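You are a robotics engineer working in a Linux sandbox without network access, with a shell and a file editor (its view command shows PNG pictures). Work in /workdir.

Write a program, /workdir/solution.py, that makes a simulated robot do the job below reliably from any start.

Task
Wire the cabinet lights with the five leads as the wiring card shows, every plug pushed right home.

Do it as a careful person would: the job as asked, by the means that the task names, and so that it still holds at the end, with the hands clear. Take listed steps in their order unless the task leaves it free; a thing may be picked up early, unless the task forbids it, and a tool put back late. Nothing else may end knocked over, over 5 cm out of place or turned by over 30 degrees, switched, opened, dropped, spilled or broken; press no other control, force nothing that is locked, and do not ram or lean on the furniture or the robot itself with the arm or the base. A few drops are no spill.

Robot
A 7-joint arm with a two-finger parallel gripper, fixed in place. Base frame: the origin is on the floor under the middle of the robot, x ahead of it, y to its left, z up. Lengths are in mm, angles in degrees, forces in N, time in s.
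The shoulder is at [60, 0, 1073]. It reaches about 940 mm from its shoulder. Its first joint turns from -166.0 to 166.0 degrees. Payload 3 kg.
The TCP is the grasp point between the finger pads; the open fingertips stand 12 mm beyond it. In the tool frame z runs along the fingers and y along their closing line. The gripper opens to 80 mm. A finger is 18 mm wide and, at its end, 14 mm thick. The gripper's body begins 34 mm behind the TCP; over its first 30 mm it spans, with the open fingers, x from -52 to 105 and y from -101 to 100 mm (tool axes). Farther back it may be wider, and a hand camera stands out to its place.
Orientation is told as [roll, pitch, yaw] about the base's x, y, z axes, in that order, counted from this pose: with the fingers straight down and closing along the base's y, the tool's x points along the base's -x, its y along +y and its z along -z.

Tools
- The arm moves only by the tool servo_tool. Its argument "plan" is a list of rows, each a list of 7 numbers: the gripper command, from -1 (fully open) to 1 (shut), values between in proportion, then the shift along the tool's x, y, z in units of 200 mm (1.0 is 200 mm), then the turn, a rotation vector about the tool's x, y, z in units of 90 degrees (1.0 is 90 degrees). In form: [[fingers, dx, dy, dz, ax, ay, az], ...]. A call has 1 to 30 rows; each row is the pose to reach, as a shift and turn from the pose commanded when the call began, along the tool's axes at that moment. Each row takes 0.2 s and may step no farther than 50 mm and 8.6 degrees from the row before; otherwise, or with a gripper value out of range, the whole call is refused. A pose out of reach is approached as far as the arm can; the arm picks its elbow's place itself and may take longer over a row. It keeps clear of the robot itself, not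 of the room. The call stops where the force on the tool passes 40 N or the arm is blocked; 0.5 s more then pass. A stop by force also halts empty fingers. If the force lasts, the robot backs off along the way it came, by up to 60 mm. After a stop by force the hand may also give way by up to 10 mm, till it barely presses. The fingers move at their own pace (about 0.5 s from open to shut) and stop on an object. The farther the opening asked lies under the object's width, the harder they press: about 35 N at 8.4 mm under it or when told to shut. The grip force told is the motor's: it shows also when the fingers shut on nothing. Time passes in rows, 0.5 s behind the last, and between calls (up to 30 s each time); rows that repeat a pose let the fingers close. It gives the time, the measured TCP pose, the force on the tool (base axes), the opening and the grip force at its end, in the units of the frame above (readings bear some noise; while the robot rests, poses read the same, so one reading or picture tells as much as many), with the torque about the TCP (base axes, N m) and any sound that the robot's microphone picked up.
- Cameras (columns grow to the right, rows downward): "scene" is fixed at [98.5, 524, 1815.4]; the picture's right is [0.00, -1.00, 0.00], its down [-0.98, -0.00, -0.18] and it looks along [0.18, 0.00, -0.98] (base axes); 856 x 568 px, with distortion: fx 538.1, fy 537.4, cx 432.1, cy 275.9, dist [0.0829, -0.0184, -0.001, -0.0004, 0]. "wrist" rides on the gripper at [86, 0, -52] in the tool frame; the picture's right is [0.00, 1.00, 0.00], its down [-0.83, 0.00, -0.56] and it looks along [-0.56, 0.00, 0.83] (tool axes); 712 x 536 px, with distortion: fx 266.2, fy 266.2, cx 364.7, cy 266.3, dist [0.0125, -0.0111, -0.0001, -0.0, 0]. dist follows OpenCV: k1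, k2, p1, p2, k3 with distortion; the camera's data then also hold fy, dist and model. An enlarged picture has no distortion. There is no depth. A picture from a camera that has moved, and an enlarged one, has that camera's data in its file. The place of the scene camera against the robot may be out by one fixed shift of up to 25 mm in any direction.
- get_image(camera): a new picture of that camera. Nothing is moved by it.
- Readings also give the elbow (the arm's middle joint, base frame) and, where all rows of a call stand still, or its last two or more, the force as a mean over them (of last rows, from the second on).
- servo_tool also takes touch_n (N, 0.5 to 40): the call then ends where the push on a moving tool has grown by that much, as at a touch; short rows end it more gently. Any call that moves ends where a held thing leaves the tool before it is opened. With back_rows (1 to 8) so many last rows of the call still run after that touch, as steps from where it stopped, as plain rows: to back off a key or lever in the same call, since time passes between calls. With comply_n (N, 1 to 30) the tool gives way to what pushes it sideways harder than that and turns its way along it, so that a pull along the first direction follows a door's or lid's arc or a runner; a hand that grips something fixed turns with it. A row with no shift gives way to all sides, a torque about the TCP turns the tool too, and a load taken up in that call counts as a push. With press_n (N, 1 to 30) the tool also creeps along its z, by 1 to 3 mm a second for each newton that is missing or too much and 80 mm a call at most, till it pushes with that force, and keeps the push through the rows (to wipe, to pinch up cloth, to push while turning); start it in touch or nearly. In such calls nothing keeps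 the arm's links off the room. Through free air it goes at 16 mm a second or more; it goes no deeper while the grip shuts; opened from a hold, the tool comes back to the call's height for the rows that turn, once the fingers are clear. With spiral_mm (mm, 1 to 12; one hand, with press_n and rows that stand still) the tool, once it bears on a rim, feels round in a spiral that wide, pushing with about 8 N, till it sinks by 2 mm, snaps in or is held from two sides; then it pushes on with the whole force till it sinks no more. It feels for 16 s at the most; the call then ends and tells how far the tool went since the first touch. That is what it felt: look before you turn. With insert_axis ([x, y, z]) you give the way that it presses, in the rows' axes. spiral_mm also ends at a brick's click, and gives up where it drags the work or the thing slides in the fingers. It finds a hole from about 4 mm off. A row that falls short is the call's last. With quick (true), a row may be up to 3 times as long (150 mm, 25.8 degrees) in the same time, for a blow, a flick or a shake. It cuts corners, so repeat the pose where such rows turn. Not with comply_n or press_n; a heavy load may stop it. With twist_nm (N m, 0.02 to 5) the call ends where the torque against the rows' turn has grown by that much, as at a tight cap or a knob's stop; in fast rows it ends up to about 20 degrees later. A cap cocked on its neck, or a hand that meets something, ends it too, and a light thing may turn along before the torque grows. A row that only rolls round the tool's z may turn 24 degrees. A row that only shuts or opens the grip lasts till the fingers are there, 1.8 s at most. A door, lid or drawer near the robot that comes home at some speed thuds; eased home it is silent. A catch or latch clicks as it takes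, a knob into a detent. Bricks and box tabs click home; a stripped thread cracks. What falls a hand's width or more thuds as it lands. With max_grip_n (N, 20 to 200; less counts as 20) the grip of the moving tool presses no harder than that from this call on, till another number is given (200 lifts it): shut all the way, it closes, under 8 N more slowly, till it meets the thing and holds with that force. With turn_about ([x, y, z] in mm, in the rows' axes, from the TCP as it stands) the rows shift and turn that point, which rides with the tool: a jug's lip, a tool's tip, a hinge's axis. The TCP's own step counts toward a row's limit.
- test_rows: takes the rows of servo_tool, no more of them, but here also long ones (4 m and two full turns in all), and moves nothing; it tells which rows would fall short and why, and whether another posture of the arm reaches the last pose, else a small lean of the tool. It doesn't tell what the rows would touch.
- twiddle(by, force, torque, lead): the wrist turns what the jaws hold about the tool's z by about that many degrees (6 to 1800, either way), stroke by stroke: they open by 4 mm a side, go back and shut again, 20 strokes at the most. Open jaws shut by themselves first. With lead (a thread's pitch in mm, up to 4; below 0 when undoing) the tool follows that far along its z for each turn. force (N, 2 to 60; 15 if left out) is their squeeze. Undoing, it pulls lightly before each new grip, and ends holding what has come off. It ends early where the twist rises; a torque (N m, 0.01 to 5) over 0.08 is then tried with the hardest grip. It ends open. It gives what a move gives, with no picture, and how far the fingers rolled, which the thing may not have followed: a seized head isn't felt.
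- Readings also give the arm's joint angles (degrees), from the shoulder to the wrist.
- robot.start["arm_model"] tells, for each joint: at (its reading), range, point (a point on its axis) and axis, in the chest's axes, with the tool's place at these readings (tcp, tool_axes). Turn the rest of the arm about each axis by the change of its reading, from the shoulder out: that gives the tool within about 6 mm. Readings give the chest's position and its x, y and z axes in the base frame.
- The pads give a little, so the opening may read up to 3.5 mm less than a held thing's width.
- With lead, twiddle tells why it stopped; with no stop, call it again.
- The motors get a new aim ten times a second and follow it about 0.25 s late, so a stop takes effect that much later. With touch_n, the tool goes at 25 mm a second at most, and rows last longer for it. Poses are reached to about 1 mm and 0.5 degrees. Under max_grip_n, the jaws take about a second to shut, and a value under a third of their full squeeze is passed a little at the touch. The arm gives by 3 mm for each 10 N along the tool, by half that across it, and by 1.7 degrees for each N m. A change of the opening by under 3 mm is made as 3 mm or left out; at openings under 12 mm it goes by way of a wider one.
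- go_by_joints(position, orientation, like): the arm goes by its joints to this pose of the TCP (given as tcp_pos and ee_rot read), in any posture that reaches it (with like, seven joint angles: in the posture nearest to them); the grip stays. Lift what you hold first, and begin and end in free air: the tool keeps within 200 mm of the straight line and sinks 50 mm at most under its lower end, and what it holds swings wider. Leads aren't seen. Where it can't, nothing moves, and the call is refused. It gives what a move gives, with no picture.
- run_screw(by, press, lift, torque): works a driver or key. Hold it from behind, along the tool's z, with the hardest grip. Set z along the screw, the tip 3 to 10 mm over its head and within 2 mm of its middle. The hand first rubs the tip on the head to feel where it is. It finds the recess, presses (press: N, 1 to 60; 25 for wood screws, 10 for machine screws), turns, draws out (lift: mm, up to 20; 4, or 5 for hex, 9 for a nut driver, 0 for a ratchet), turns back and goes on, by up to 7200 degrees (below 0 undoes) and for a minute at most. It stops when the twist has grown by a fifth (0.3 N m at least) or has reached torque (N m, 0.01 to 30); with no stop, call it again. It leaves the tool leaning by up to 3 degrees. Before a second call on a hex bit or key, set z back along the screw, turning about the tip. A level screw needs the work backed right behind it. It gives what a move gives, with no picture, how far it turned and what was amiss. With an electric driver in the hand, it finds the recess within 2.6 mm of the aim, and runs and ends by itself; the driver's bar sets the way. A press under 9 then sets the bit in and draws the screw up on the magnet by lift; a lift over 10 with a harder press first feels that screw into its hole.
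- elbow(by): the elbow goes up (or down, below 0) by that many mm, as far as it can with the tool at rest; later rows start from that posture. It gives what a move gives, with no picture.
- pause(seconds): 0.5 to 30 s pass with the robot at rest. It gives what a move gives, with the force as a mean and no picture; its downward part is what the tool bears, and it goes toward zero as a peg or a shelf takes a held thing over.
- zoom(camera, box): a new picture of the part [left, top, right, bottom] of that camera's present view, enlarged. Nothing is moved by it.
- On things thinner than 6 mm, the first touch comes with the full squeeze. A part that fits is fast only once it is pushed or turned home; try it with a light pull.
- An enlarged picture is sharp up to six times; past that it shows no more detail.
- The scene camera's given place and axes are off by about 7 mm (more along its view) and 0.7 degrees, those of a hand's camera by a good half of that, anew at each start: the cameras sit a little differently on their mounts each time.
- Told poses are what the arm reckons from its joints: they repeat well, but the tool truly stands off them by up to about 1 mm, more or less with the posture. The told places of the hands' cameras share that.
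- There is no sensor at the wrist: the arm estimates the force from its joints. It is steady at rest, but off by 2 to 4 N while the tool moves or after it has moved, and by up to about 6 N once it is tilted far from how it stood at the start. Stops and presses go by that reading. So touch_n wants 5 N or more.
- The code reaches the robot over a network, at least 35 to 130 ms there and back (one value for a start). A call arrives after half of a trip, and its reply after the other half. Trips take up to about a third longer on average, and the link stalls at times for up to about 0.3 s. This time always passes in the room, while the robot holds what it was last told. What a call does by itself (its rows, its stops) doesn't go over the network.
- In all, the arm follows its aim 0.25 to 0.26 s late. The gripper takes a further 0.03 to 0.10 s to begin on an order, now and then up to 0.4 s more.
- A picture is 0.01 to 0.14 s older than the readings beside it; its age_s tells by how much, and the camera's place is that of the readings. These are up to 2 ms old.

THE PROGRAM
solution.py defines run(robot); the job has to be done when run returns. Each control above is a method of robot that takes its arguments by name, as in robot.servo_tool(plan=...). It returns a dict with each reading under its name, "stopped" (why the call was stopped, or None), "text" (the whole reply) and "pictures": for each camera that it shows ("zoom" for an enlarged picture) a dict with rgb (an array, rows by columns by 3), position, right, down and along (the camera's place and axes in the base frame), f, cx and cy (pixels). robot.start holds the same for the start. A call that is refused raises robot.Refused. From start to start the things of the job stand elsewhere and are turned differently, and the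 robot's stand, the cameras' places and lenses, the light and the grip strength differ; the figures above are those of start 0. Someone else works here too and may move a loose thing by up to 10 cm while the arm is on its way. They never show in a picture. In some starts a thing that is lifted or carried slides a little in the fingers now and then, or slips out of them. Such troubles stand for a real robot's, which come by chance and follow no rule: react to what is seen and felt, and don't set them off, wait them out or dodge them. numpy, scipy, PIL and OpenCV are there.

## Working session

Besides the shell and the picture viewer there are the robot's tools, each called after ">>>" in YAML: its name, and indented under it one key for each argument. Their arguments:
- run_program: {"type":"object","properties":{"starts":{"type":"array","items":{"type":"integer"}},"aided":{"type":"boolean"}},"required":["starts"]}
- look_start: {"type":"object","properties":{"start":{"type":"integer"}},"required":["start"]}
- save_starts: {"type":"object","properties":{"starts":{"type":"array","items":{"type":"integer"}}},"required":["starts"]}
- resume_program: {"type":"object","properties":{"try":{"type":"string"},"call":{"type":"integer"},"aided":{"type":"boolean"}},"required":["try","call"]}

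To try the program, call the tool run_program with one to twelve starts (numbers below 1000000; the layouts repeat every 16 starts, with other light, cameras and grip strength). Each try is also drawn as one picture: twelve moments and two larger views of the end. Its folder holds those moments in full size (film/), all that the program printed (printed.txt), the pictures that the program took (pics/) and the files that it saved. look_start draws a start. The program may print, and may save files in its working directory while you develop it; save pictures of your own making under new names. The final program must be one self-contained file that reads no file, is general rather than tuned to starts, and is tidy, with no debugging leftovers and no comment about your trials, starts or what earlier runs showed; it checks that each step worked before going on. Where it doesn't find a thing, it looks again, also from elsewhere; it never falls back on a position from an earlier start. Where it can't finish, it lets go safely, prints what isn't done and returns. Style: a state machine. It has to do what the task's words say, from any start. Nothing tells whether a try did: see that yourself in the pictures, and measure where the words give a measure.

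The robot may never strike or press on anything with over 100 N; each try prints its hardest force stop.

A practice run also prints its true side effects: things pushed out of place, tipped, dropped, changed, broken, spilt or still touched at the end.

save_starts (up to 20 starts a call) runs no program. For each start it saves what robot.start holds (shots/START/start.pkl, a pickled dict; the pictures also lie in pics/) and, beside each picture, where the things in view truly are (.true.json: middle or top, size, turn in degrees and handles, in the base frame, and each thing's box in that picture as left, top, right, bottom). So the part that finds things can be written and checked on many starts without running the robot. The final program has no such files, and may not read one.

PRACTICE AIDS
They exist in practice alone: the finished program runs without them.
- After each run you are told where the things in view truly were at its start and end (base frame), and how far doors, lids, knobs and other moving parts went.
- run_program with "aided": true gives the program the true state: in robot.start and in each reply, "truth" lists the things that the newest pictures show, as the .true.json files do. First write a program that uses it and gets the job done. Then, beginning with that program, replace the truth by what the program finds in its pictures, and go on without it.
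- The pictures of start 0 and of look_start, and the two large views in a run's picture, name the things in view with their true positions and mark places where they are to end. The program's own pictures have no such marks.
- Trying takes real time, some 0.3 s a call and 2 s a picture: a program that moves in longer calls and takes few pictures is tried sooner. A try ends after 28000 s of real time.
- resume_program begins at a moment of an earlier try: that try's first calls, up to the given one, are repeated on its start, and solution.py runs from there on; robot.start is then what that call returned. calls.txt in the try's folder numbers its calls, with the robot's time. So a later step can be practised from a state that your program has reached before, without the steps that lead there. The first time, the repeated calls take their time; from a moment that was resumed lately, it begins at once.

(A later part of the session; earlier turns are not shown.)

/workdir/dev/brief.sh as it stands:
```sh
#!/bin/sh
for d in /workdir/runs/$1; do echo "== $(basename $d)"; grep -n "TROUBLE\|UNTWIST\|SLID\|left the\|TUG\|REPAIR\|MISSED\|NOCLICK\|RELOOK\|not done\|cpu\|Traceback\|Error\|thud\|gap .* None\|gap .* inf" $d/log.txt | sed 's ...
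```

>>> run_program:
  starts: [173567,190015,190031,180007,190009,190012,190001,190005,190006,190008,190010,190013]

```text
start 173567: the program ran to its end; ended at 475 s after 271 calls; force stops 0; side effects: none; picture: runs/023_start173567/film.png
truly, at the start (base frame, mm): red lead middle [59.0, 550.0, 743.0]; red plug middle [128.0, 546.0, 747.0], turned -118.0 degrees; red plug middle [100.0, 494.0, 747.0], turned -118.0 degrees; blue lead middle [250.0, 512.0, 743.0]; blue plug middle [313.0, 483.0, 747.0], turned -139.0 degrees; blue plug middle [269.0, 445.0, 747.0], turned -139.0 degrees; white lead middle [331.0, 441.0, 743.0]; white plug middle [417.0, 394.0, 747.0], turned -128.0 degrees; white plug middle [381.0, 348.0, 747.0], turned -128.0 degrees; white lead middle [357.0, 267.0, 743.0]; white plug middle [439.0, 206.0, 747.0], turned -143.0 degrees; white plug middle [392.0, 172.0, 747.0], turned -143.0 degrees; white lead middle [481.0, 161.0, 743.0]; white plug middle [539.0, 108.0, 747.0], turned -122.0 degrees; white plug middle [508.0, 59.0, 747.0], turned -122.0 degrees
truly, at the end (base frame, mm): red lead middle [248.0, 538.0, 767.0]; red plug middle [263.0, 609.0, 773.0], turned -45.0 degrees; red plug middle [319.0, 553.0, 773.0], turned -45.0 degrees; blue lead middle [330.0, 454.0, 767.0]; blue plug middle [348.0, 524.0, 773.0], turned -45.0 degrees; blue plug middle [399.0, 473.0, 773.0], turned -45.0 degrees; white lead middle [412.0, 333.0, 756.0]; white plug middle [426.0, 446.0, 773.0], turned -45.0 degrees; white plug middle [535.0, 337.0, 773.0], turned -45.0 degrees; white lead middle [462.0, 291.0, 759.0]; white plug middle [453.0, 419.0, 773.0], turned -45.0 degrees; white plug middle [592.0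, 280.0, 773.0], turned -45.0 degrees; white lead middle [511.0, 263.0, 757.0]; white plug middle [480.0, 392.0, 773.0], turned -45.0 degrees; white plug middle [648.0, 224.0, 773.0], turned -45.0 degrees
seated 10 surveys 12 recover 0 real 797

start 190015: the program ran to its end; ended at 502 s after 289 calls; force stops 0; side effects: none; picture: runs/023_start190015/film.png
truly, at the start (base frame, mm): red lead middle [59.0, 550.0, 743.0]; red plug middle [128.0, 546.0, 747.0], turned -118.0 degrees; red plug middle [100.0, 494.0, 747.0], turned -118.0 degrees; blue lead middle [250.0, 512.0, 743.0]; blue plug middle [313.0, 483.0, 747.0], turned -139.0 degrees; blue plug middle [269.0, 445.0, 747.0], turned -139.0 degrees; white lead middle [331.0, 441.0, 743.0]; white plug middle [417.0, 394.0, 747.0], turned -128.0 degrees; white plug middle [381.0, 348.0, 747.0], turned -128.0 degrees; white lead middle [357.0, 267.0, 743.0]; white plug middle [439.0, 206.0, 747.0], turned -143.0 degrees; white plug middle [392.0, 172.0, 747.0], turned -143.0 degrees; white lead middle [481.0, 161.0, 743.0]; white plug middle [539.0, 108.0, 747.0], turned -122.0 degrees; white plug middle [508.0, 59.0, 747.0], turned -122.0 degrees
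truly, at the end (base frame, mm): red lead middle [248.0, 538.0, 768.0]; red plug middle [263.0, 609.0, 773.0], turned -45.0 degrees; red plug middle [319.0, 553.0, 773.0], turned -45.0 degrees; blue lead middle [329.0, 454.0, 767.0]; blue plug middle [348.0, 524.0, 773.0], turned -45.0 degrees; blue plug middle [399.0, 473.0, 773.0], turned -45.0 degrees; white lead middle [413.0, 333.0, 756.0]; white plug middle [426.0, 446.0, 773.0], turned -45.0 degrees; white plug middle [535.0, 337.0, 773.0], turned -45.0 degrees; white lead middle [513.0, 257.0, 757.0]; white plug middle [480.0, 392.0, 773.0], turned -45.0 degrees; white plug middle [648.0, 224.0, 773.0], turned -45.0 degrees; white lead middle [457.0, 301.0, 759.0]; white plug middle [453.0, 419.0, 772.0], turned -44.0 degrees; white plug middle [592.0, 280.0, 773.0], turned -45.0 degrees
seated 10 surveys 13 recover 0 real 852

start 190031: the program ran to its end; ended at 522 s after 295 calls; force stops 0; side effects: none; picture: runs/023_start190031/film.png
truly, at the start (base frame, mm): red lead middle [59.0, 550.0, 743.0]; red plug middle [128.0, 546.0, 747.0], turned -118.0 degrees; red plug middle [100.0, 494.0, 747.0], turned -118.0 degrees; blue lead middle [250.0, 512.0, 743.0]; blue plug middle [313.0, 483.0, 747.0], turned -139.0 degrees; blue plug middle [269.0, 445.0, 747.0], turned -139.0 degrees; white lead middle [331.0, 441.0, 743.0]; white plug middle [417.0, 394.0, 747.0], turned -128.0 degrees; white plug middle [381.0, 348.0, 747.0], turned -128.0 degrees; white lead middle [357.0, 267.0, 743.0]; white plug middle [439.0, 206.0, 747.0], turned -143.0 degrees; white plug middle [392.0, 172.0, 747.0], turned -143.0 degrees; white lead middle [481.0, 161.0, 743.0]; white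 plug middle [539.0, 108.0, 747.0], turned -122.0 degrees; white plug middle [508.0, 59.0, 747.0], turned -122.0 degrees
truly, at the end (base frame, mm): red lead middle [248.0, 538.0, 767.0]; red plug middle [263.0, 609.0, 773.0], turned -45.0 degrees; red plug middle [319.0, 553.0, 773.0], turned -45.0 degrees; blue lead middle [329.0, 455.0, 766.0]; blue plug middle [348.0, 524.0, 773.0], turned -45.0 degrees; blue plug middle [399.0, 473.0, 773.0], turned -45.0 degrees; white lead middle [413.0, 333.0, 756.0]; white plug middle [426.0, 446.0, 773.0], turned -45.0 degrees; white plug middle [535.0, 337.0, 773.0], turned -45.0 degrees; white lead middle [462.0, 291.0, 759.0]; white plug middle [453.0, 419.0, 773.0], turned -45.0 degrees; white plug middle [592.0, 280.0, 773.0], turned -45.0 degrees; white lead middle [510.0, 263.0, 757.0]; white plug middle [480.0, 392.0, 773.0], turned -45.0 degrees; white plug middle [648.0, 224.0, 773.0], turned -45.0 degrees
seated 10 surveys 13 recover 0 real 881

start 180007: the program ran to its end; ended at 477 s after 267 calls; force stops 0; side effects: none; picture: runs/023_start180007/film.png
truly, at the start (base frame, mm): red lead middle [59.0, 559.0, 743.0]; red plug middle [128.0, 552.0, 747.0], turned -121.0 degrees; red plug middle [98.0, 502.0, 747.0], turned -121.0 degrees; blue lead middle [153.0, 376.0, 743.0]; blue plug middle [220.0, 358.0, 747.0], turned -130.0 degrees; blue plug middle [183.0, 313.0, 747.0], turned -130.0 degrees; white lead middle [305.0, 460.0, 743.0]; white plug middle [374.0, 381.0, 747.0], turned -161.0 degrees; white plug middle [319.0, 362.0, 747.0], turned -161.0 degrees; white lead middle [435.0, 248.0, 743.0]; white plug middle [503.0, 172.0, 747.0], turned -155.0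 degrees; white plug middle [450.0, 147.0, 747.0], turned -155.0 degrees; white lead middle [476.0, 26.0, 743.0]; white plug middle [578.0, 32.0, 747.0], turned -103.0 degrees; white plug middle [564.0, -25.0, 747.0], turned -103.0 degrees
truly, at the end (base frame, mm): red lead middle [248.0, 467.0, 766.0]; red plug middle [263.0, 539.0, 773.0], turned -45.0 degrees; red plug middle [319.0, 482.0, 773.0], turned -45.0 degrees; blue lead middle [329.0, 384.0, 767.0]; blue plug middle [348.0, 454.0, 773.0], turned -45.0 degrees; blue plug middle [399.0, 402.0, 773.0], turned -45.0 degrees; white lead middle [419.0, 255.0, 757.0]; white plug middle [426.0, 375.0, 773.0], turned -45.0 degrees; white plug middle [535.0, 266.0, 773.0], turned -45.0 degrees; white lead middle [463.0, 220.0, 756.0]; white plug middle [453.0, 348.0, 773.0], turned -45.0 degrees; white plug middle [592.0, 210.0, 773.0], turned -45.0 degrees; white lead middle [512.0, 186.0, 760.0]; white plug middle [480.0, 322.0, 773.0], turned -45.0 degrees; white plug middle [648.0, 153.0, 773.0], turned -45.0 degrees
seated 10 surveys 11 recover 0 real 799

start 190009: the program ran to its end; ended at 543 s after 291 calls; force stops 0; side effects: none; picture: runs/023_start190009/film.png
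truly, at the start (base frame, mm): red lead middle [81.0, 626.0, 743.0]; red plug middle [147.0, 605.0, 747.0], turned -133.0 degrees; red plug middle [107.0, 562.0, 747.0], turned -133.0 degrees; blue lead middle [255.0, 492.0, 743.0]; blue plug middle [319.0, 464.0, 747.0], turned -139.0 degrees; blue plug middle [276.0, 425.0, 747.0], turned -139.0 degrees; white lead middle [328.0, 521.0, 743.0]; white plug middle [419.0, 475.0, 747.0], turned -134.0 degrees; white plug middle [379.0, 433.0, 747.0], turned -134.0 degrees; white lead middle [470.0, 284.0, 743.0]; white plug middle [572.0, 285.0, 747.0], turned -106.0 degrees; white plug middle [556.0, 230.0, 747.0], turned -106.0 degrees; white lead middle [765.0, 211.0, 744.0]; white plug middle [855.0, 194.0, 747.0], turned -168.0 degrees; white plug middle [798.0, 182.0, 747.0], turned -168.0 degrees
truly, at the end (base frame, mm): red lead middle [283.0, 573.0, 767.0]; red plug middle [298.0, 645.0, 773.0], turned -45.0 degrees; red plug middle [355.0, 588.0, 773.0], turned -45.0 degrees; blue lead middle [365.0, 490.0, 767.0]; blue plug middle [383.0, 560.0, 773.0], turned -45.0 degrees; blue plug middle [435.0, 508.0, 773.0], turned -45.0 degrees; white lead middle [469.0, 372.0, 759.0]; white plug middle [462.0, 481.0, 773.0], turned -45.0 degrees; white plug middle [570.0, 372.0, 773.0], turned -45.0 degrees; white lead middle [498.0, 327.0, 755.0]; white plug middle [488.0, 454.0, 773.0], turned -45.0 degrees; white plug middle [627.0, 316.0, 773.0], turned -45.0 degrees; white lead middle [558.0, 293.0, 759.0]; white plug middle [515.0, 427.0, 773.0], turned -45.0 degrees; white plug middle [683.0, 259.0, 773.0], turned -45.0 degrees
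seated 10 surveys 13 recover 0 real 925

start 190012: the program ran to its end; ended at 463 s after 267 calls; force stops 0; side effects: none; picture: runs/023_start190012/film.png
truly, at the start (base frame, mm): red lead middle [70.0, 556.0, 743.0]; red plug middle [138.0, 541.0, 747.0], turned -127.0 degrees; red plug middle [103.0, 494.0, 747.0], turned -127.0 degrees; blue lead middle [195.0, 615.0, 743.0]; blue plug middle [258.0, 584.0, 747.0], turned -141.0 degrees; blue plug middle [213.0, 548.0, 747.0], turned -141.0 degrees; white lead middle [289.0, 438.0, 743.0]; white plug middle [390.0, 429.0, 747.0], turned -112.0 degrees; white plug middle [369.0, 375.0, 747.0], turned -112.0 degrees; white lead middle [457.0, 370.0, 743.0]; white plug middle [517.0, 286.0, 747.0], turned -164.0 degrees; white plug middle [461.0, 270.0, 747.0], turned -164.0 degrees; white lead middle [533.0, 230.0, 743.0]; white plug middle [567.0, 150.0, 747.0], turned -161.0 degrees; white plug middle [512.0, 132.0, 747.0], turned -161.0 degrees
truly, at the end (base frame, mm): red lead middle [275.0, 567.0, 758.0]; red plug middle [319.0, 553.0, 773.0], turned -45.0 degrees; red plug middle [263.0, 609.0, 773.0], turned -45.0 degrees; blue lead middle [329.0, 454.0, 767.0]; blue plug middle [348.0, 525.0, 773.0], turned -45.0 degrees; blue plug middle [399.0, 473.0, 773.0], turned -45.0 degrees; white lead middle [417.0, 328.0, 757.0]; white plug middle [426.0, 446.0, 773.0], turned -45.0 degrees; white plug middle [535.0, 337.0, 773.0], turned -45.0 degrees; white lead middle [464.0, 293.0, 754.0]; white plug middle [453.0, 419.0, 773.0], turned -45.0 degrees; white plug middle [591.0, 281.0, 773.0], turned -46.0 degrees; white lead middle [536.0, 289.0, 761.0]; white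 plug middle [480.0, 392.0, 773.0], turned -45.0 degrees; white plug middle [648.0, 224.0, 773.0], turned -159.0 degrees
seated 10 surveys 12 recover 0 real 804

start 190001: the program ran to its end; ended at 481 s after 271 calls; force stops 0; side effects: none; picture: runs/023_start190001/film.png
truly, at the start (base frame, mm): red lead middle [56.0, 684.0, 743.0]; red plug middle [120.0, 656.0, 747.0], turned -138.0 degrees; red plug middle [76.0, 618.0, 747.0], turned -138.0 degrees; blue lead middle [190.0, 565.0, 743.0]; blue plug middle [233.0, 511.0, 747.0], turned -167.0 degrees; blue plug middle [177.0, 497.0, 747.0], turned -167.0 degrees; white lead middle [278.0, 413.0, 743.0]; white plug middle [379.0, 397.0, 747.0], turned -116.0 degrees; white plug middle [354.0, 345.0, 747.0], turned -116.0 degrees; white lead middle [420.0, 368.0, 743.0]; white plug middle [498.0, 330.0, 747.0], turned -141.0 degrees; white plug middle [452.0, 294.0, 747.0], turned -141.0 degrees; white lead middle [618.0, 199.0, 743.0]; white plug middle [667.0, 109.0, 747.0], turned -168.0 degrees; white plug middle [610.0, 97.0, 747.0], turned -168.0 degrees
truly, at the end (base frame, mm): red lead middle [248.0, 538.0, 767.0]; red plug middle [263.0, 609.0, 773.0], turned -45.0 degrees; red plug middle [319.0, 553.0, 773.0], turned -45.0 degrees; blue lead middle [329.0, 454.0, 767.0]; blue plug middle [348.0, 524.0, 773.0], turned -45.0 degrees; blue plug middle [399.0, 473.0, 773.0], turned -45.0 degrees; white lead middle [417.0, 328.0, 757.0]; white plug middle [426.0, 446.0, 773.0], turned -45.0 degrees; white plug middle [535.0, 337.0, 773.0], turned -45.0 degrees; white lead middle [474.0, 315.0, 757.0]; white plug middle [453.0, 419.0, 773.0], turned -45.0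 degrees; white plug middle [592.0, 281.0, 773.0], turned -45.0 degrees; white lead middle [522.0, 267.0, 759.0]; white plug middle [480.0, 392.0, 773.0], turned -44.0 degrees; white plug middle [648.0, 224.0, 773.0], turned -45.0 degrees
seated 10 surveys 11 recover 0 real 842

start 190005: the program ran to its end; ended at 456 s after 265 calls; force stops 0; side effects: none; picture: runs/023_start190005/film.png
truly, at the start (base frame, mm): red lead middle [92.0, 773.0, 743.0]; red plug middle [160.0, 759.0, 747.0], turned -126.0 degrees; red plug middle [126.0, 712.0, 747.0], turned -126.0 degrees; blue lead middle [182.0, 570.0, 743.0]; blue plug middle [250.0, 556.0, 747.0], turned -127.0 degrees; blue plug middle [215.0, 509.0, 747.0], turned -127.0 degrees; white lead middle [283.0, 633.0, 743.0]; white plug middle [381.0, 605.0, 747.0], turned -123.0 degrees; white plug middle [349.0, 556.0, 747.0], turned -123.0 degrees; white lead middle [364.0, 393.0, 743.0]; white plug middle [465.0, 411.0, 747.0], turned -96.0 degrees; white plug middle [458.0, 354.0, 747.0], turned -96.0 degrees; white lead middle [716.0, 286.0, 743.0]; white plug middle [799.0, 218.0, 747.0], turned -168.0 degrees; white plug middle [742.0, 206.0, 747.0], turned -168.0 degrees
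truly, at the end (base frame, mm): red lead middle [283.0, 644.0, 766.0]; red plug middle [298.0, 715.0, 773.0], turned -45.0 degrees; red plug middle [355.0, 659.0, 773.0], turned -45.0 degrees; blue lead middle [377.0, 565.0, 768.0]; blue plug middle [383.0, 631.0, 773.0], turned -45.0 degrees; blue plug middle [435.0, 579.0, 773.0], turned -45.0 degrees; white lead middle [452.0, 434.0, 757.0]; white plug middle [462.0, 552.0, 773.0], turned -45.0 degrees; white plug middle [570.0, 443.0, 773.0], turned -45.0 degrees; white lead middle [498.0, 397.0, 756.0]; white plug middle [488.0, 525.0, 773.0], turned -45.0 degrees; white plug middle [627.0, 387.0, 773.0], turned -45.0 degrees; white lead middle [553.0, 361.0, 759.0]; white plug middle [515.0, 498.0, 773.0], turned -45.0 degrees; white plug middle [684.0, 330.0, 773.0], turned -45.0 degrees
seated 10 surveys 11 recover 0 real 785

start 190006: the program ran to its end; ended at 463 s after 261 calls; force stops 0; side effects: none; picture: runs/023_start190006/film.png
truly, at the start (base frame, mm): red lead middle [117.0, 645.0, 743.0]; red plug middle [186.0, 645.0, 747.0], turned -115.0 degrees; red plug middle [162.0, 592.0, 747.0], turned -115.0 degrees; blue lead middle [253.0, 490.0, 743.0]; blue plug middle [319.0, 467.0, 747.0], turned -135.0 degrees; blue plug middle [278.0, 425.0, 747.0], turned -135.0 degrees; white lead middle [359.0, 483.0, 743.0]; white plug middle [435.0, 414.0, 747.0], turned -149.0 degrees; white plug middle [385.0, 384.0, 747.0], turned -149.0 degrees; white lead middle [385.0, 320.0, 743.0]; white plug middle [485.0, 303.0, 747.0], turned -117.0 degrees; white plug middle [459.0, 251.0, 747.0], turned -117.0 degrees; white lead middle [612.0, 90.0, 743.0]; white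 plug middle [710.0, 62.0, 747.0], turned -123.0 degrees; white plug middle [679.0, 13.0, 747.0], turned -123.0 degrees
truly, at the end (base frame, mm): red lead middle [318.0, 538.0, 767.0]; red plug middle [334.0, 609.0, 773.0], turned -45.0 degrees; red plug middle [390.0, 553.0, 773.0], turned -45.0 degrees; blue lead middle [412.0, 459.0, 768.0]; blue plug middle [418.0, 524.0, 773.0], turned -45.0 degrees; blue plug middle [470.0, 473.0, 773.0], turned -45.0 degrees; white lead middle [485.0, 331.0, 756.0]; white plug middle [497.0, 446.0, 773.0], turned -45.0 degrees; white plug middle [606.0, 337.0, 773.0], turned -45.0 degrees; white lead middle [534.0, 291.0, 756.0]; white plug middle [524.0, 419.0, 773.0], turned -45.0 degrees; white plug middle [662.0, 281.0, 773.0], turned -45.0 degrees; white lead middle [583.0, 257.0, 760.0]; white plug middle [551.0, 392.0, 773.0], turned -45.0 degrees; white plug middle [719.0, 224.0, 773.0], turned -45.0 degrees
seated 10 surveys 11 recover 0 real 781

start 190008: the program ran to its end; ended at 1353 s after 935 calls; force stops 0; side effects: none; picture: runs/023_start190008/film.png
truly, at the start (base frame, mm): red lead middle [88.0, 662.0, 743.0]; red plug middle [151.0, 633.0, 747.0], turned -139.0 degrees; red plug middle [107.0, 595.0, 747.0], turned -139.0 degrees; blue lead middle [247.0, 479.0, 743.0]; blue plug middle [314.0, 457.0, 747.0], turned -133.0 degrees; blue plug middle [274.0, 415.0, 747.0], turned -133.0 degrees; white lead middle [335.0, 496.0, 743.0]; white plug middle [414.0, 435.0, 747.0], turned -141.0 degrees; white plug middle [369.0, 398.0, 747.0], turned -141.0 degrees; white lead middle [452.0, 283.0, 743.0]; white plug middle [554.0, 290.0, 747.0], turned -103.0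 degrees; white plug middle [541.0, 233.0, 747.0], turned -103.0 degrees; white lead middle [691.0, 190.0, 743.0]; white plug middle [793.0, 197.0, 747.0], turned -103.0 degrees; white plug middle [780.0, 141.0, 747.0], turned -103.0 degrees
truly, at the end (base frame, mm): red lead middle [296.0, 577.0, 770.0]; red plug middle [298.0, 645.0, 773.0], turned -45.0 degrees; red plug middle [355.0, 588.0, 773.0], turned -45.0 degrees; blue lead middle [365.0, 490.0, 767.0]; blue plug middle [383.0, 560.0, 773.0], turned -45.0 degrees; blue plug middle [435.0, 508.0, 773.0], turned -45.0 degrees; white lead middle [448.0, 369.0, 756.0]; white plug middle [462.0, 481.0, 773.0], turned -45.0 degrees; white plug middle [570.0, 372.0, 773.0], turned -45.0 degrees; white lead middle [499.0, 327.0, 756.0]; white plug middle [488.0, 454.0, 773.0], turned -45.0 degrees; white plug middle [627.0, 316.0, 773.0], turned -45.0 degrees; white lead middle [548.0, 292.0, 760.0]; white plug middle [515.0, 428.0, 773.0], turned -45.0 degrees; white plug middle [684.0, 259.0, 773.0], turned -45.0 degrees
seated 10 surveys 42 recover 1 real 1722

start 190010: the program ran to its end; ended at 478 s after 257 calls; force stops 0; side effects: none; picture: runs/023_start190010/film.png
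truly, at the start (base frame, mm): red lead middle [215.0, 769.0, 743.0]; red plug middle [268.0, 725.0, 747.0], turned -155.0 degrees; red plug middle [216.0, 700.0, 747.0], turned -155.0 degrees; blue lead middle [257.0, 492.0, 743.0]; blue plug middle [325.0, 477.0, 747.0], turned -127.0 degrees; blue plug middle [289.0, 431.0, 747.0], turned -127.0 degrees; white lead middle [399.0, 564.0, 743.0]; white plug middle [475.0, 496.0, 747.0], turned -149.0 degrees; white plug middle [425.0, 466.0, 747.0], turned -149.0 degrees; white lead middle [554.0, 392.0, 743.0]; white plug middle [602.0, 302.0, 747.0], turned -169.0 degrees; white plug middle [545.0, 291.0, 747.0], turned -169.0 degrees; white lead middle [672.0, 244.0, 743.0]; white plug middle [769.0, 212.0, 747.0], turned -125.0 degrees; white plug middle [735.0, 164.0, 747.0], turned -125.0 degrees
truly, at the end (base frame, mm): red lead middle [375.0, 573.0, 760.0]; red plug middle [369.0, 645.0, 773.0], turned 135.0 degrees; red plug middle [425.0, 588.0, 773.0], turned -45.0 degrees; blue lead middle [448.0, 494.0, 768.0]; blue plug middle [454.0, 560.0, 773.0], turned -45.0 degrees; blue plug middle [505.0, 508.0, 773.0], turned -45.0 degrees; white lead middle [590.0, 336.0, 760.0]; white plug middle [559.0, 454.0, 773.0], turned -45.0 degrees; white plug middle [698.0, 316.0, 773.0], turned -45.0 degrees; white lead middle [523.0, 363.0, 756.0]; white plug middle [532.0, 481.0, 773.0], turned -45.0 degrees; white plug middle [641.0, 372.0, 773.0], turned -45.0 degrees; white lead middle [634.0, 325.0, 769.0]; white plug middle [586.0, 427.0, 773.0], turned -44.0 degrees; white plug middle [754.0, 260.0, 773.0], turned -46.0 degrees
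seated 10 surveys 11 recover 0 real 837

start 190013: the program ran to its end; ended at 501 s after 277 calls; force stops 0; side effects: none; picture: runs/023_start190013/film.png
truly, at the start (base frame, mm): red lead middle [203.0, 793.0, 743.0]; red plug middle [256.0, 749.0, 747.0], turned -155.0 degrees; red plug middle [204.0, 724.0, 747.0], turned -155.0 degrees; blue lead middle [288.0, 675.0, 743.0]; blue plug middle [357.0, 684.0, 747.0], turned -108.0 degrees; blue plug middle [339.0, 629.0, 747.0], turned -108.0 degrees; white lead middle [383.0, 573.0, 743.0]; white plug middle [484.0, 560.0, 747.0], turned -114.0 degrees; white plug middle [461.0, 507.0, 747.0], turned -114.0 degrees; white lead middle [545.0, 443.0, 743.0]; white plug middle [602.0, 359.0, 747.0], turned -163.0 degrees; white plug middle [547.0, 342.0, 747.0], turned -163.0 degrees; white lead middle [788.0, 285.0, 743.0]; white plug middle [888.0, 281.0, 747.0], turned -156.0 degrees; white plug middle [835.0, 257.0, 747.0], turned -156.0 degrees
truly, at the end (base frame, mm): red lead middle [354.0, 644.0, 767.0]; red plug middle [369.0, 715.0, 773.0], turned -45.0 degrees; red plug middle [425.0, 659.0, 773.0], turned -45.0 degrees; blue lead middle [436.0, 561.0, 767.0]; blue plug middle [454.0, 631.0, 773.0], turned -45.0 degrees; blue plug middle [505.0, 579.0, 773.0], turned -45.0 degrees; white lead middle [522.0, 434.0, 757.0]; white plug middle [532.0, 552.0, 773.0], turned -45.0 degrees; white plug middle [641.0, 443.0, 773.0], turned -45.0 degrees; white lead middle [569.0, 397.0, 755.0]; white plug middle [559.0, 525.0, 773.0], turned -45.0 degrees; white plug middle [698.0, 387.0, 773.0], turned -45.0 degrees; white lead middle [635.0, 364.0, 760.0]; white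 plug middle [586.0, 498.0, 773.0], turned -45.0 degrees; white plug middle [754.0, 330.0, 773.0], turned -45.0 degrees
seated 10 surveys 12 recover 0 real 848
```

```bash
cd /workdir && dev/brief.sh '023_start*' 150 14 | grep -v "MISSED\|UNTWIST"; grep -A2 "   cable" runs/023_*/log.txt | grep shut | cut -c1-120; grep -v "   lead c\|held\|width" runs/023_start190008/log.txt | cut -c1-150 | sed -n 1,130p
```

```text
== 023_start173567
60: TUG by plug [[89.0, -62.0, 0.0], [-1.0, -122.0, 50.0]] b[124.8, -66.2, -26.0] h-4 d0 s0.83 -> None [] c2.2
== 023_start180007
== 023_start190001
== 023_start190005
== 023_start190006
== 023_start190008
181: held [-1.4, -0.0, 9.2] tip[-24.4, 0.0, 9.1] rot[0.0, -0.0, 0.0] s0.95 seen [-2.4, 1.2, 11.1] tip[-25.4, 1.1, 11.2] rot[-0.0, 0.0, -0.0] s0.86 SLI
197: TROUBLE pick Trouble('there is no room for the fingers')
257: REPAIR press_again driver OUT
262: depth 10.6 False F [1.4, 0.3, 0.8] NOCLICK
267: REPAIR press_again driver OUT
272: depth 9.4 False F [2.0, -1.0, 1.9] NOCLICK
277: REPAIR press_again driver OUT
282: depth 10.7 False F [2.1, -0.6, 0.7] NOCLICK
287: REPAIR press_again dimmer IN
292: depth 9.8 False F [1.5, -1.4, -0.1] NOCLICK
301: REPAIR press_again dimmer IN
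306: depth 9.6 False F [1.3, -1.2, 0.2] NOCLICK
315: REPAIR press_again dimmer IN
== 023_start190009
46: TUG white [[415.0, -106.0, 0.0], [385.0, -136.0, 0.0]] c1.1
81: TUG white [[637.0, -26.0, 0.0], [637.0, -146.0, 0.0]] c2.4
== 023_start190010
== 023_start190012
13: TUG white [[481.0, -157.0, 0.0], [541.0, -157.0, -50.0]] c1.7
== 023_start190013
61: TUG white [[597.0, -60.0, 0.0], [567.0, -210.0, 0.0]] c3.4
== 023_start190015
13: TUG white [[530.0, -235.0, 0.0], [590.0, -205.0, 0.0]] c1.5
73: TUG by plug [[86.0, -62.0, 0.0], [-4.0, -122.0, 50.0]] b[123.8, -65.1, -26.0] h-4 d0 s0.83 -> None [] c2.2
== 023_start190031
68: TUG by plug [[82.0, -62.0, 0.0], [-8.0, -122.0, 50.0]] b[124.9, -66.1, -26.0] h-4 d0 s0.82 -> None [] c2.2
178: TUG by plug [[-90.0, -163.0, 0.0], [-150.0, -133.0, 0.0]] r[-53.2, -153.2, -26.0] h19 d0 s0.63 -> None [] c1.0
runs/023_start190009/log.txt-   shut 2.6 22.7 [-2.4, 1.1, 0.3] t 111.4
runs/023_start190009/log.txt-   shut 2.6 22.1 [-1.9, 0.3, 0.4] t 173.8
runs/023_start190012/log.txt-   shut 2.6 21.5 [0.2, 0.4, 0.1] t 46.6
runs/023_start190013/log.txt-   shut 2.2 22.0 [-0.2, 1.5, -1.7] t 131.8
runs/023_start190015/log.txt-   shut 2.7 22.3 [1.3, -1.4, -0.1] t 48.2
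#0 t=0 find_board
   rough ([311.0, 642.0, 773.0], 45.0) 1.01
   rough ([303.0, 658.0, 773.0], 45.0) 0.90
#2 t=5 find_sockets
   board [304.2, 654.9, 772.3] 45.3 fix [4.4, -1.3, -1.4, 0.6, 0.2, 0.1] miss 0.40
#18 t=26 [-4.0, 34.0, 35.0, 115.0, -25.0, 36.0, -37.0] survey
#22 t=30 choose
   step w[462.1, -128.5, -26.0] h34 d0 s0.88 -> light B [[395.0, -190.0, 1.0]] c17.7
#22 t=30 approach
   plug w[461.5, -131.5, -26.0] h32 d0 s1.00
#27 t=44 [2.0, 29.0, 22.0, 129.0, -24.0, 26.0, 55.0] pick
   shut 13.3 31.0 [1.6, 0.0, -1.5] t 47.6
#30 t=48 carry
#31 t=60 align
#32 t=60 [-1.0, 44.0, 30.0, 108.0, -35.0, 38.0, 5.0] enter
      #34 stopped=stopped in row 8: touch heard=None F=[-0.9, -1.6, 0.5] w=13.3
   depth 3.4 False F [0.5, -1.8, 0.5]  
#34 t=64 push
      #35 stopped=stopped in row 12: touch heard=snap F=[-4.8, -2.0, -0.3] w=13.3
   depth 9.5 True F [-2.7, -1.0, -3.7]  
#36 t=68 release
   gap light B 0.8
#39 t=72 [1.0, 44.0, 32.0, 100.0, -31.0, 47.0, 2.0] survey
#44 t=76 choose
   step w[419.6, -51.3, -26.0] h90 d-0 s0.84 -> splitter B [] c1.0
#44 t=76 approach
   plug w[419.8, -54.5, -26.0] h91 d-0 s0.89
#49 t=85 [3.0, 36.0, 27.0, 120.0, -34.0, 23.0, 9.0] pick
   shut 13.3 31.5 [0.5, 1.6, 0.5] t 89.0
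#52 t=89 carry
#53 t=99 align
#54 t=99 [21.0, 38.0, 23.0, 119.0, -38.0, 21.0, 29.0] enter
      #56 stopped=stopped in row 7: touch heard=None F=[2.2, -1.1, 0.0] w=13.3
   depth 2.5 False F [2.3, 0.8, 0.0]  
#56 t=102 push
      #57 stopped=stopped in row 12: touch heard=snap F=[0.4, -4.4, -0.5] w=13.3
   depth 10.0 True F [1.6, -1.9, -0.7]  
#58 t=107 release
   gap splitter B -0.2
#61 t=110 [18.0, 37.0, 28.0, 115.0, -35.0, 28.0, 25.0] survey
#65 t=114 choose
   step w[665.9, 23.9, -26.0] h30 d0 s0.85 -> splitter C [[650.2, -62.0, 0.0], [377.0, -115.0, 0.0]] c15.5
#65 t=114 approach
   plug w[667.7, 19.8, -26.0] h32 d-0 s1.00
#70 t=124 [3.0, 60.0, 18.0, 68.0, -19.0, 54.0, 36.0] pick
   shut 13.3 31.0 [0.7, 1.0, 1.5] t 128.1
#73 t=128 carry
#75 t=151 align
#76 t=151 [11.0, 42.0, 32.0, 113.0, -37.0, 36.0, 22.0] enter
   depth 4.3 False F [2.8, -4.8, 0.5]  
#78 t=154 push
      #79 stopped=None heard=snap F=[-19.5, -21.3, 8.1] w=13.3
   depth 11.0 True F [1.3, -1.0, 1.2]  
#80 t=158 release
   gap splitter C 0.1
#83 t=161 [12.0, 42.0, 34.0, 106.0, -32.0, 45.0, 18.0] survey
#87 t=164 choose
   step w[539.3, -99.8, -26.0] h19 d0 s0.85 -> light C [] c0.0
#87 t=164 approach
   plug w[539.2, -101.8, -26.0] h21 d0 s1.00
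#92 t=174 [-2.0, 36.0, 22.0, 116.0, -24.0, 33.0, 60.0] pick
   shut 13.3 30.9 [0.6, 0.2, 1.4] t 177.6
#95 t=178 carry
#96 t=184 align
#97 t=184 [-9.0, 49.0, 33.0, 101.0, -38.0, 42.0, -1.0] enter
      #99 stopped=stopped in row 7: touch heard=None F=[2.7, -1.8, 1.2] w=13.3
   depth 1.7 False F [3.2, 0.6, 1.2]  
#99 t=187 push
      #100 stopped=stopped in row 13: touch heard=snap F=[0.0, -3.9, 3.5] w=13.3
   depth 8.8 True F [4.5, -1.2, 1.3]  
#101 t=191 release
   gap light C 0.7
#104 t=195 [-6.0, 49.0, 34.0, 94.0, -35.0, 50.0, -3.0] survey
#108 t=199 choose
   step w[229.6, -76.0, -26.0] h-4 d0 s0.84 -> splitter A [] c9.6
#108 t=199 approach
   plug w[229.8, -78.4, -26.0] h-6 d0 s1.00
#113 t=209 [34.0, 30.0, 16.0, 123.0, -16.0, 28.0, 112.0] pick
   shut 13.3 31.3 [0.3, -0.5, 0.0] t 212.9
#116 t=213 carry
#117 t=219 align
#118 t=219 [29.0, 38.0, 21.0, 114.0, -25.0, 32.0, 22.0] enter
   depth 4.1 False F [2.2, -7.5, 0.7]  
#120 t=223 push
      #121 stopped=None heard=snap F=[-19.5, -22.5, 6.9] w=13.3
   depth 10.1 True F [0.4, 0.8, -2.7]  
#122 t=226 release
   gap splitter A 0.6
#125 t=230 [28.0, 38.0, 23.0, 107.0, -22.0, 41.0, 19.0] survey
#129 t=233 choose
   step w[224.7, -135.4, -26.0] h-4 d0 s0.87 -> light A [] c0.0
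#129 t=233 approach
   plug w[223.7, -136.5, -26.0] h-4 d0 s1.00
#134 t=243 [36.0, 24.0, 14.0, 135.0, -15.0, 22.0, 111.0] pick
   shut 13.3 30.9 [1.5, 1.0, 0.9] t 246.6
#137 t=247 carry
#138 t=258 align
#139 t=258 [17.0, 38.0, 19.0, 113.0, -22.0, 32.0, 5.0] enter
   depth 4.0 False F [2.2, -6.1, 3.1]  
#141 t=261 push
      #142 stopped=None heard=snap F=[-20.6, -20.7, 8.0] w=13.3
   depth 10.0 True F [2.7, 2.5, -1.7]  
#143 t=265 release
   gap light A 1.5
#146 t=268 [17.0, 38.0, 20.0, 107.0, -20.0, 41.0, 3.0] survey
#150 t=272 choose
   step b[141.5, -132.4, -26.0] h4 d0 s0.87 -> dimmer OUT [[120.0, -115.0, 1.0]] c5.4
#150 t=272 approach
   plug b[142.3, -133.6, -26.0] h2 d0 s1.00
#155 t=280 [48.0, 26.0, 11.0, 132.0, -13.0, 23.0, 113.0] pick
   shut 13.3 31.3 [1.0, 0.6, -1.4] t 284.0
#158 t=284 carry
#159 t=292 align
#160 t=292 [45.0, 40.0, 16.0, 110.0, -18.0, 33.0, 28.0] enter
      #162 stopped=stopped in row 8: touch heard=None F=[-0.5, -1.1, -0.1] w=13.3
   depth 3.9 False F [0.4, -1.1, -0.1]  
#162 t=296 push
      #163 stopped=stopped in row 11: touch heard=snap F=[-0.2, -2.9, 0.4] w=13.3
   depth 10.0 True F [2.1, -1.6, -0.3]  
#164 t=300 release
   gap dimmer OUT 0.4
#167 t=303 [45.0, 39.0, 16.0, 104.0, -17.0, 40.0, 26.0] survey
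#172 t=308 choose
   step b[201.9, -168.1, -26.0] h-22 d0 s0.84 -> splitter IN [] c0.0
#172 t=308 approach
   plug b[202.6, -168.9, -26.0] h-22 d0 s0.95
#177 t=317 [59.0, 20.0, -3.0, 141.0, 3.0, 18.0, 116.0] pick
   shut 13.3 31.2 [1.2, -1.4, 1.0] t 320.5
#180 t=320 carry
#181 t=329 align
```

```bash
cd /workdir && ls && wc -l src/* && grep -n "gap\|REPAIR\|not done\|SAID" runs/023_start190008/log.txt | cut -c1-220 | head -120
```

```text
build.sh
dev
pics
runs
shots
solution.py
src
start0
  174 src/10_core.py
  125 src/20_board.py
  314 src/30_plugs.py
  183 src/40_leads.py
  184 src/50_arm.py
  204 src/60_grips.py
  330 src/70_plan.py
  442 src/80_job.py
 1956 total
30:   gap light B 0.8
55:   gap splitter B -0.2
78:   gap splitter C 0.1
102:   gap light C 0.7
124:   gap splitter A 0.6
146:   gap light A 1.5
168:   gap dimmer OUT 0.4
189:   gap splitter IN 1.1
199:   SAID pick: there is no room for the fingers
221:   gap driver OUT 0.9
250:   gap dimmer IN 4.7
254:   gap driver OUT 3.1
255:   gap dimmer IN 3.3
257:   REPAIR press_again driver OUT
264:   gap driver OUT 4.2
267:   REPAIR press_again driver OUT
274:   gap driver OUT 4.3
277:   REPAIR press_again driver OUT
284:   gap driver OUT 4.2
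287:   REPAIR press_again dimmer IN
294:   gap dimmer IN 3.3
298:   gap driver OUT 3.2
299:   gap dimmer IN 3.2
301:   REPAIR press_again dimmer IN
308:   gap dimmer IN 3.4
312:   gap driver OUT 2.9
313:   gap dimmer IN 2.9
315:   REPAIR press_again dimmer IN
322:   gap dimmer IN 3.2
326:   gap driver OUT 3.2
327:   gap dimmer IN 3.3
330:   gap dimmer OUT 3.4
331:   gap splitter IN 3.3
333:   REPAIR press_again dimmer OUT
340:   gap dimmer OUT 3.7
344:   gap driver OUT 2.9
345:   gap dimmer IN 2.9
347:   REPAIR press_again dimmer OUT
354:   gap dimmer OUT 3.2
358:   gap driver OUT 3.0
359:   gap dimmer IN 3.1
361:   REPAIR press_again dimmer OUT
368:   gap dimmer OUT 3.6
372:   gap driver OUT 2.9
373:   gap dimmer IN 3.0
375:   REPAIR press_again splitter IN
382:   gap splitter IN 3.7
386:   gap driver OUT 2.9
387:   gap dimmer IN 3.0
390:   gap dimmer OUT 3.1
391:   gap splitter IN 3.1
393:   REPAIR press_again splitter IN
400:   gap splitter IN 3.8
404:   gap driver OUT 2.5
405:   gap dimmer IN 2.6
408:   gap dimmer OUT 3.2
409:   gap splitter IN 3.3
411:   REPAIR press_again splitter IN
418:   gap splitter IN 3.5
422:   gap driver OUT 2.5
423:   gap dimmer IN 2.6
426:   gap dimmer OUT 2.9
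427:   gap splitter IN 2.9
430:   gap splitter B 3.1
431:   gap splitter C 3.1
432:   gap splitter A 3.0
434:   REPAIR press_again splitter A
441:   gap splitter A 3.2
445:   gap driver OUT 2.4
446:   gap dimmer IN 2.5
449:   gap dimmer OUT 2.8
450:   gap splitter IN 2.9
452:   REPAIR press_again splitter A
459:   gap splitter A 3.4
463:   gap driver OUT 2.4
464:   gap dimmer IN 2.3
467:   gap dimmer OUT 2.6
468:   gap splitter IN 2.6
470:   REPAIR press_again splitter A
477:   gap splitter A 3.1
481:   gap driver OUT 2.4
482:   gap dimmer IN 2.5
485:   gap dimmer OUT 2.5
486:   gap splitter IN 2.6
488:   REPAIR press_again splitter B
495:   gap splitter B 3.2
499:   gap driver OUT 2.2
500:   gap dimmer IN 2.2
503:   gap dimmer OUT 2.5
504:   gap splitter IN 2.6
507:   gap splitter B 2.9
508:   gap splitter C 2.9
509:   gap splitter A 2.8
511:   REPAIR press_again splitter B
519:   gap splitter B 3.3
523:   gap driver OUT 1.7
524:   gap dimmer IN 1.9
527:   gap dimmer OUT 1.9
528:   gap splitter IN 2.1
531:   gap splitter B 2.8
532:   gap splitter C 2.7
533:   gap splitter A 2.6
535:   REPAIR press_again splitter B
542:   gap splitter B 2.6
546:   gap driver OUT 1.5
547:   gap dimmer IN 1.7
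550:   gap dimmer OUT 1.8
551:   gap splitter IN 2.0
554:   gap splitter B 2.9
555:   gap splitter C 2.9
556:   gap splitter A 2.7
558:   REPAIR press_again splitter C
565:   gap splitter C 2.7
569:   gap driver OUT 1.7
570:   gap dimmer IN 1.9
573:   gap dimmer OUT 1.7
574:   gap splitter IN 1.9
577:   gap splitter B 2.3
578:   gap splitter C 2.3
579:   gap splitter A 2.1
```

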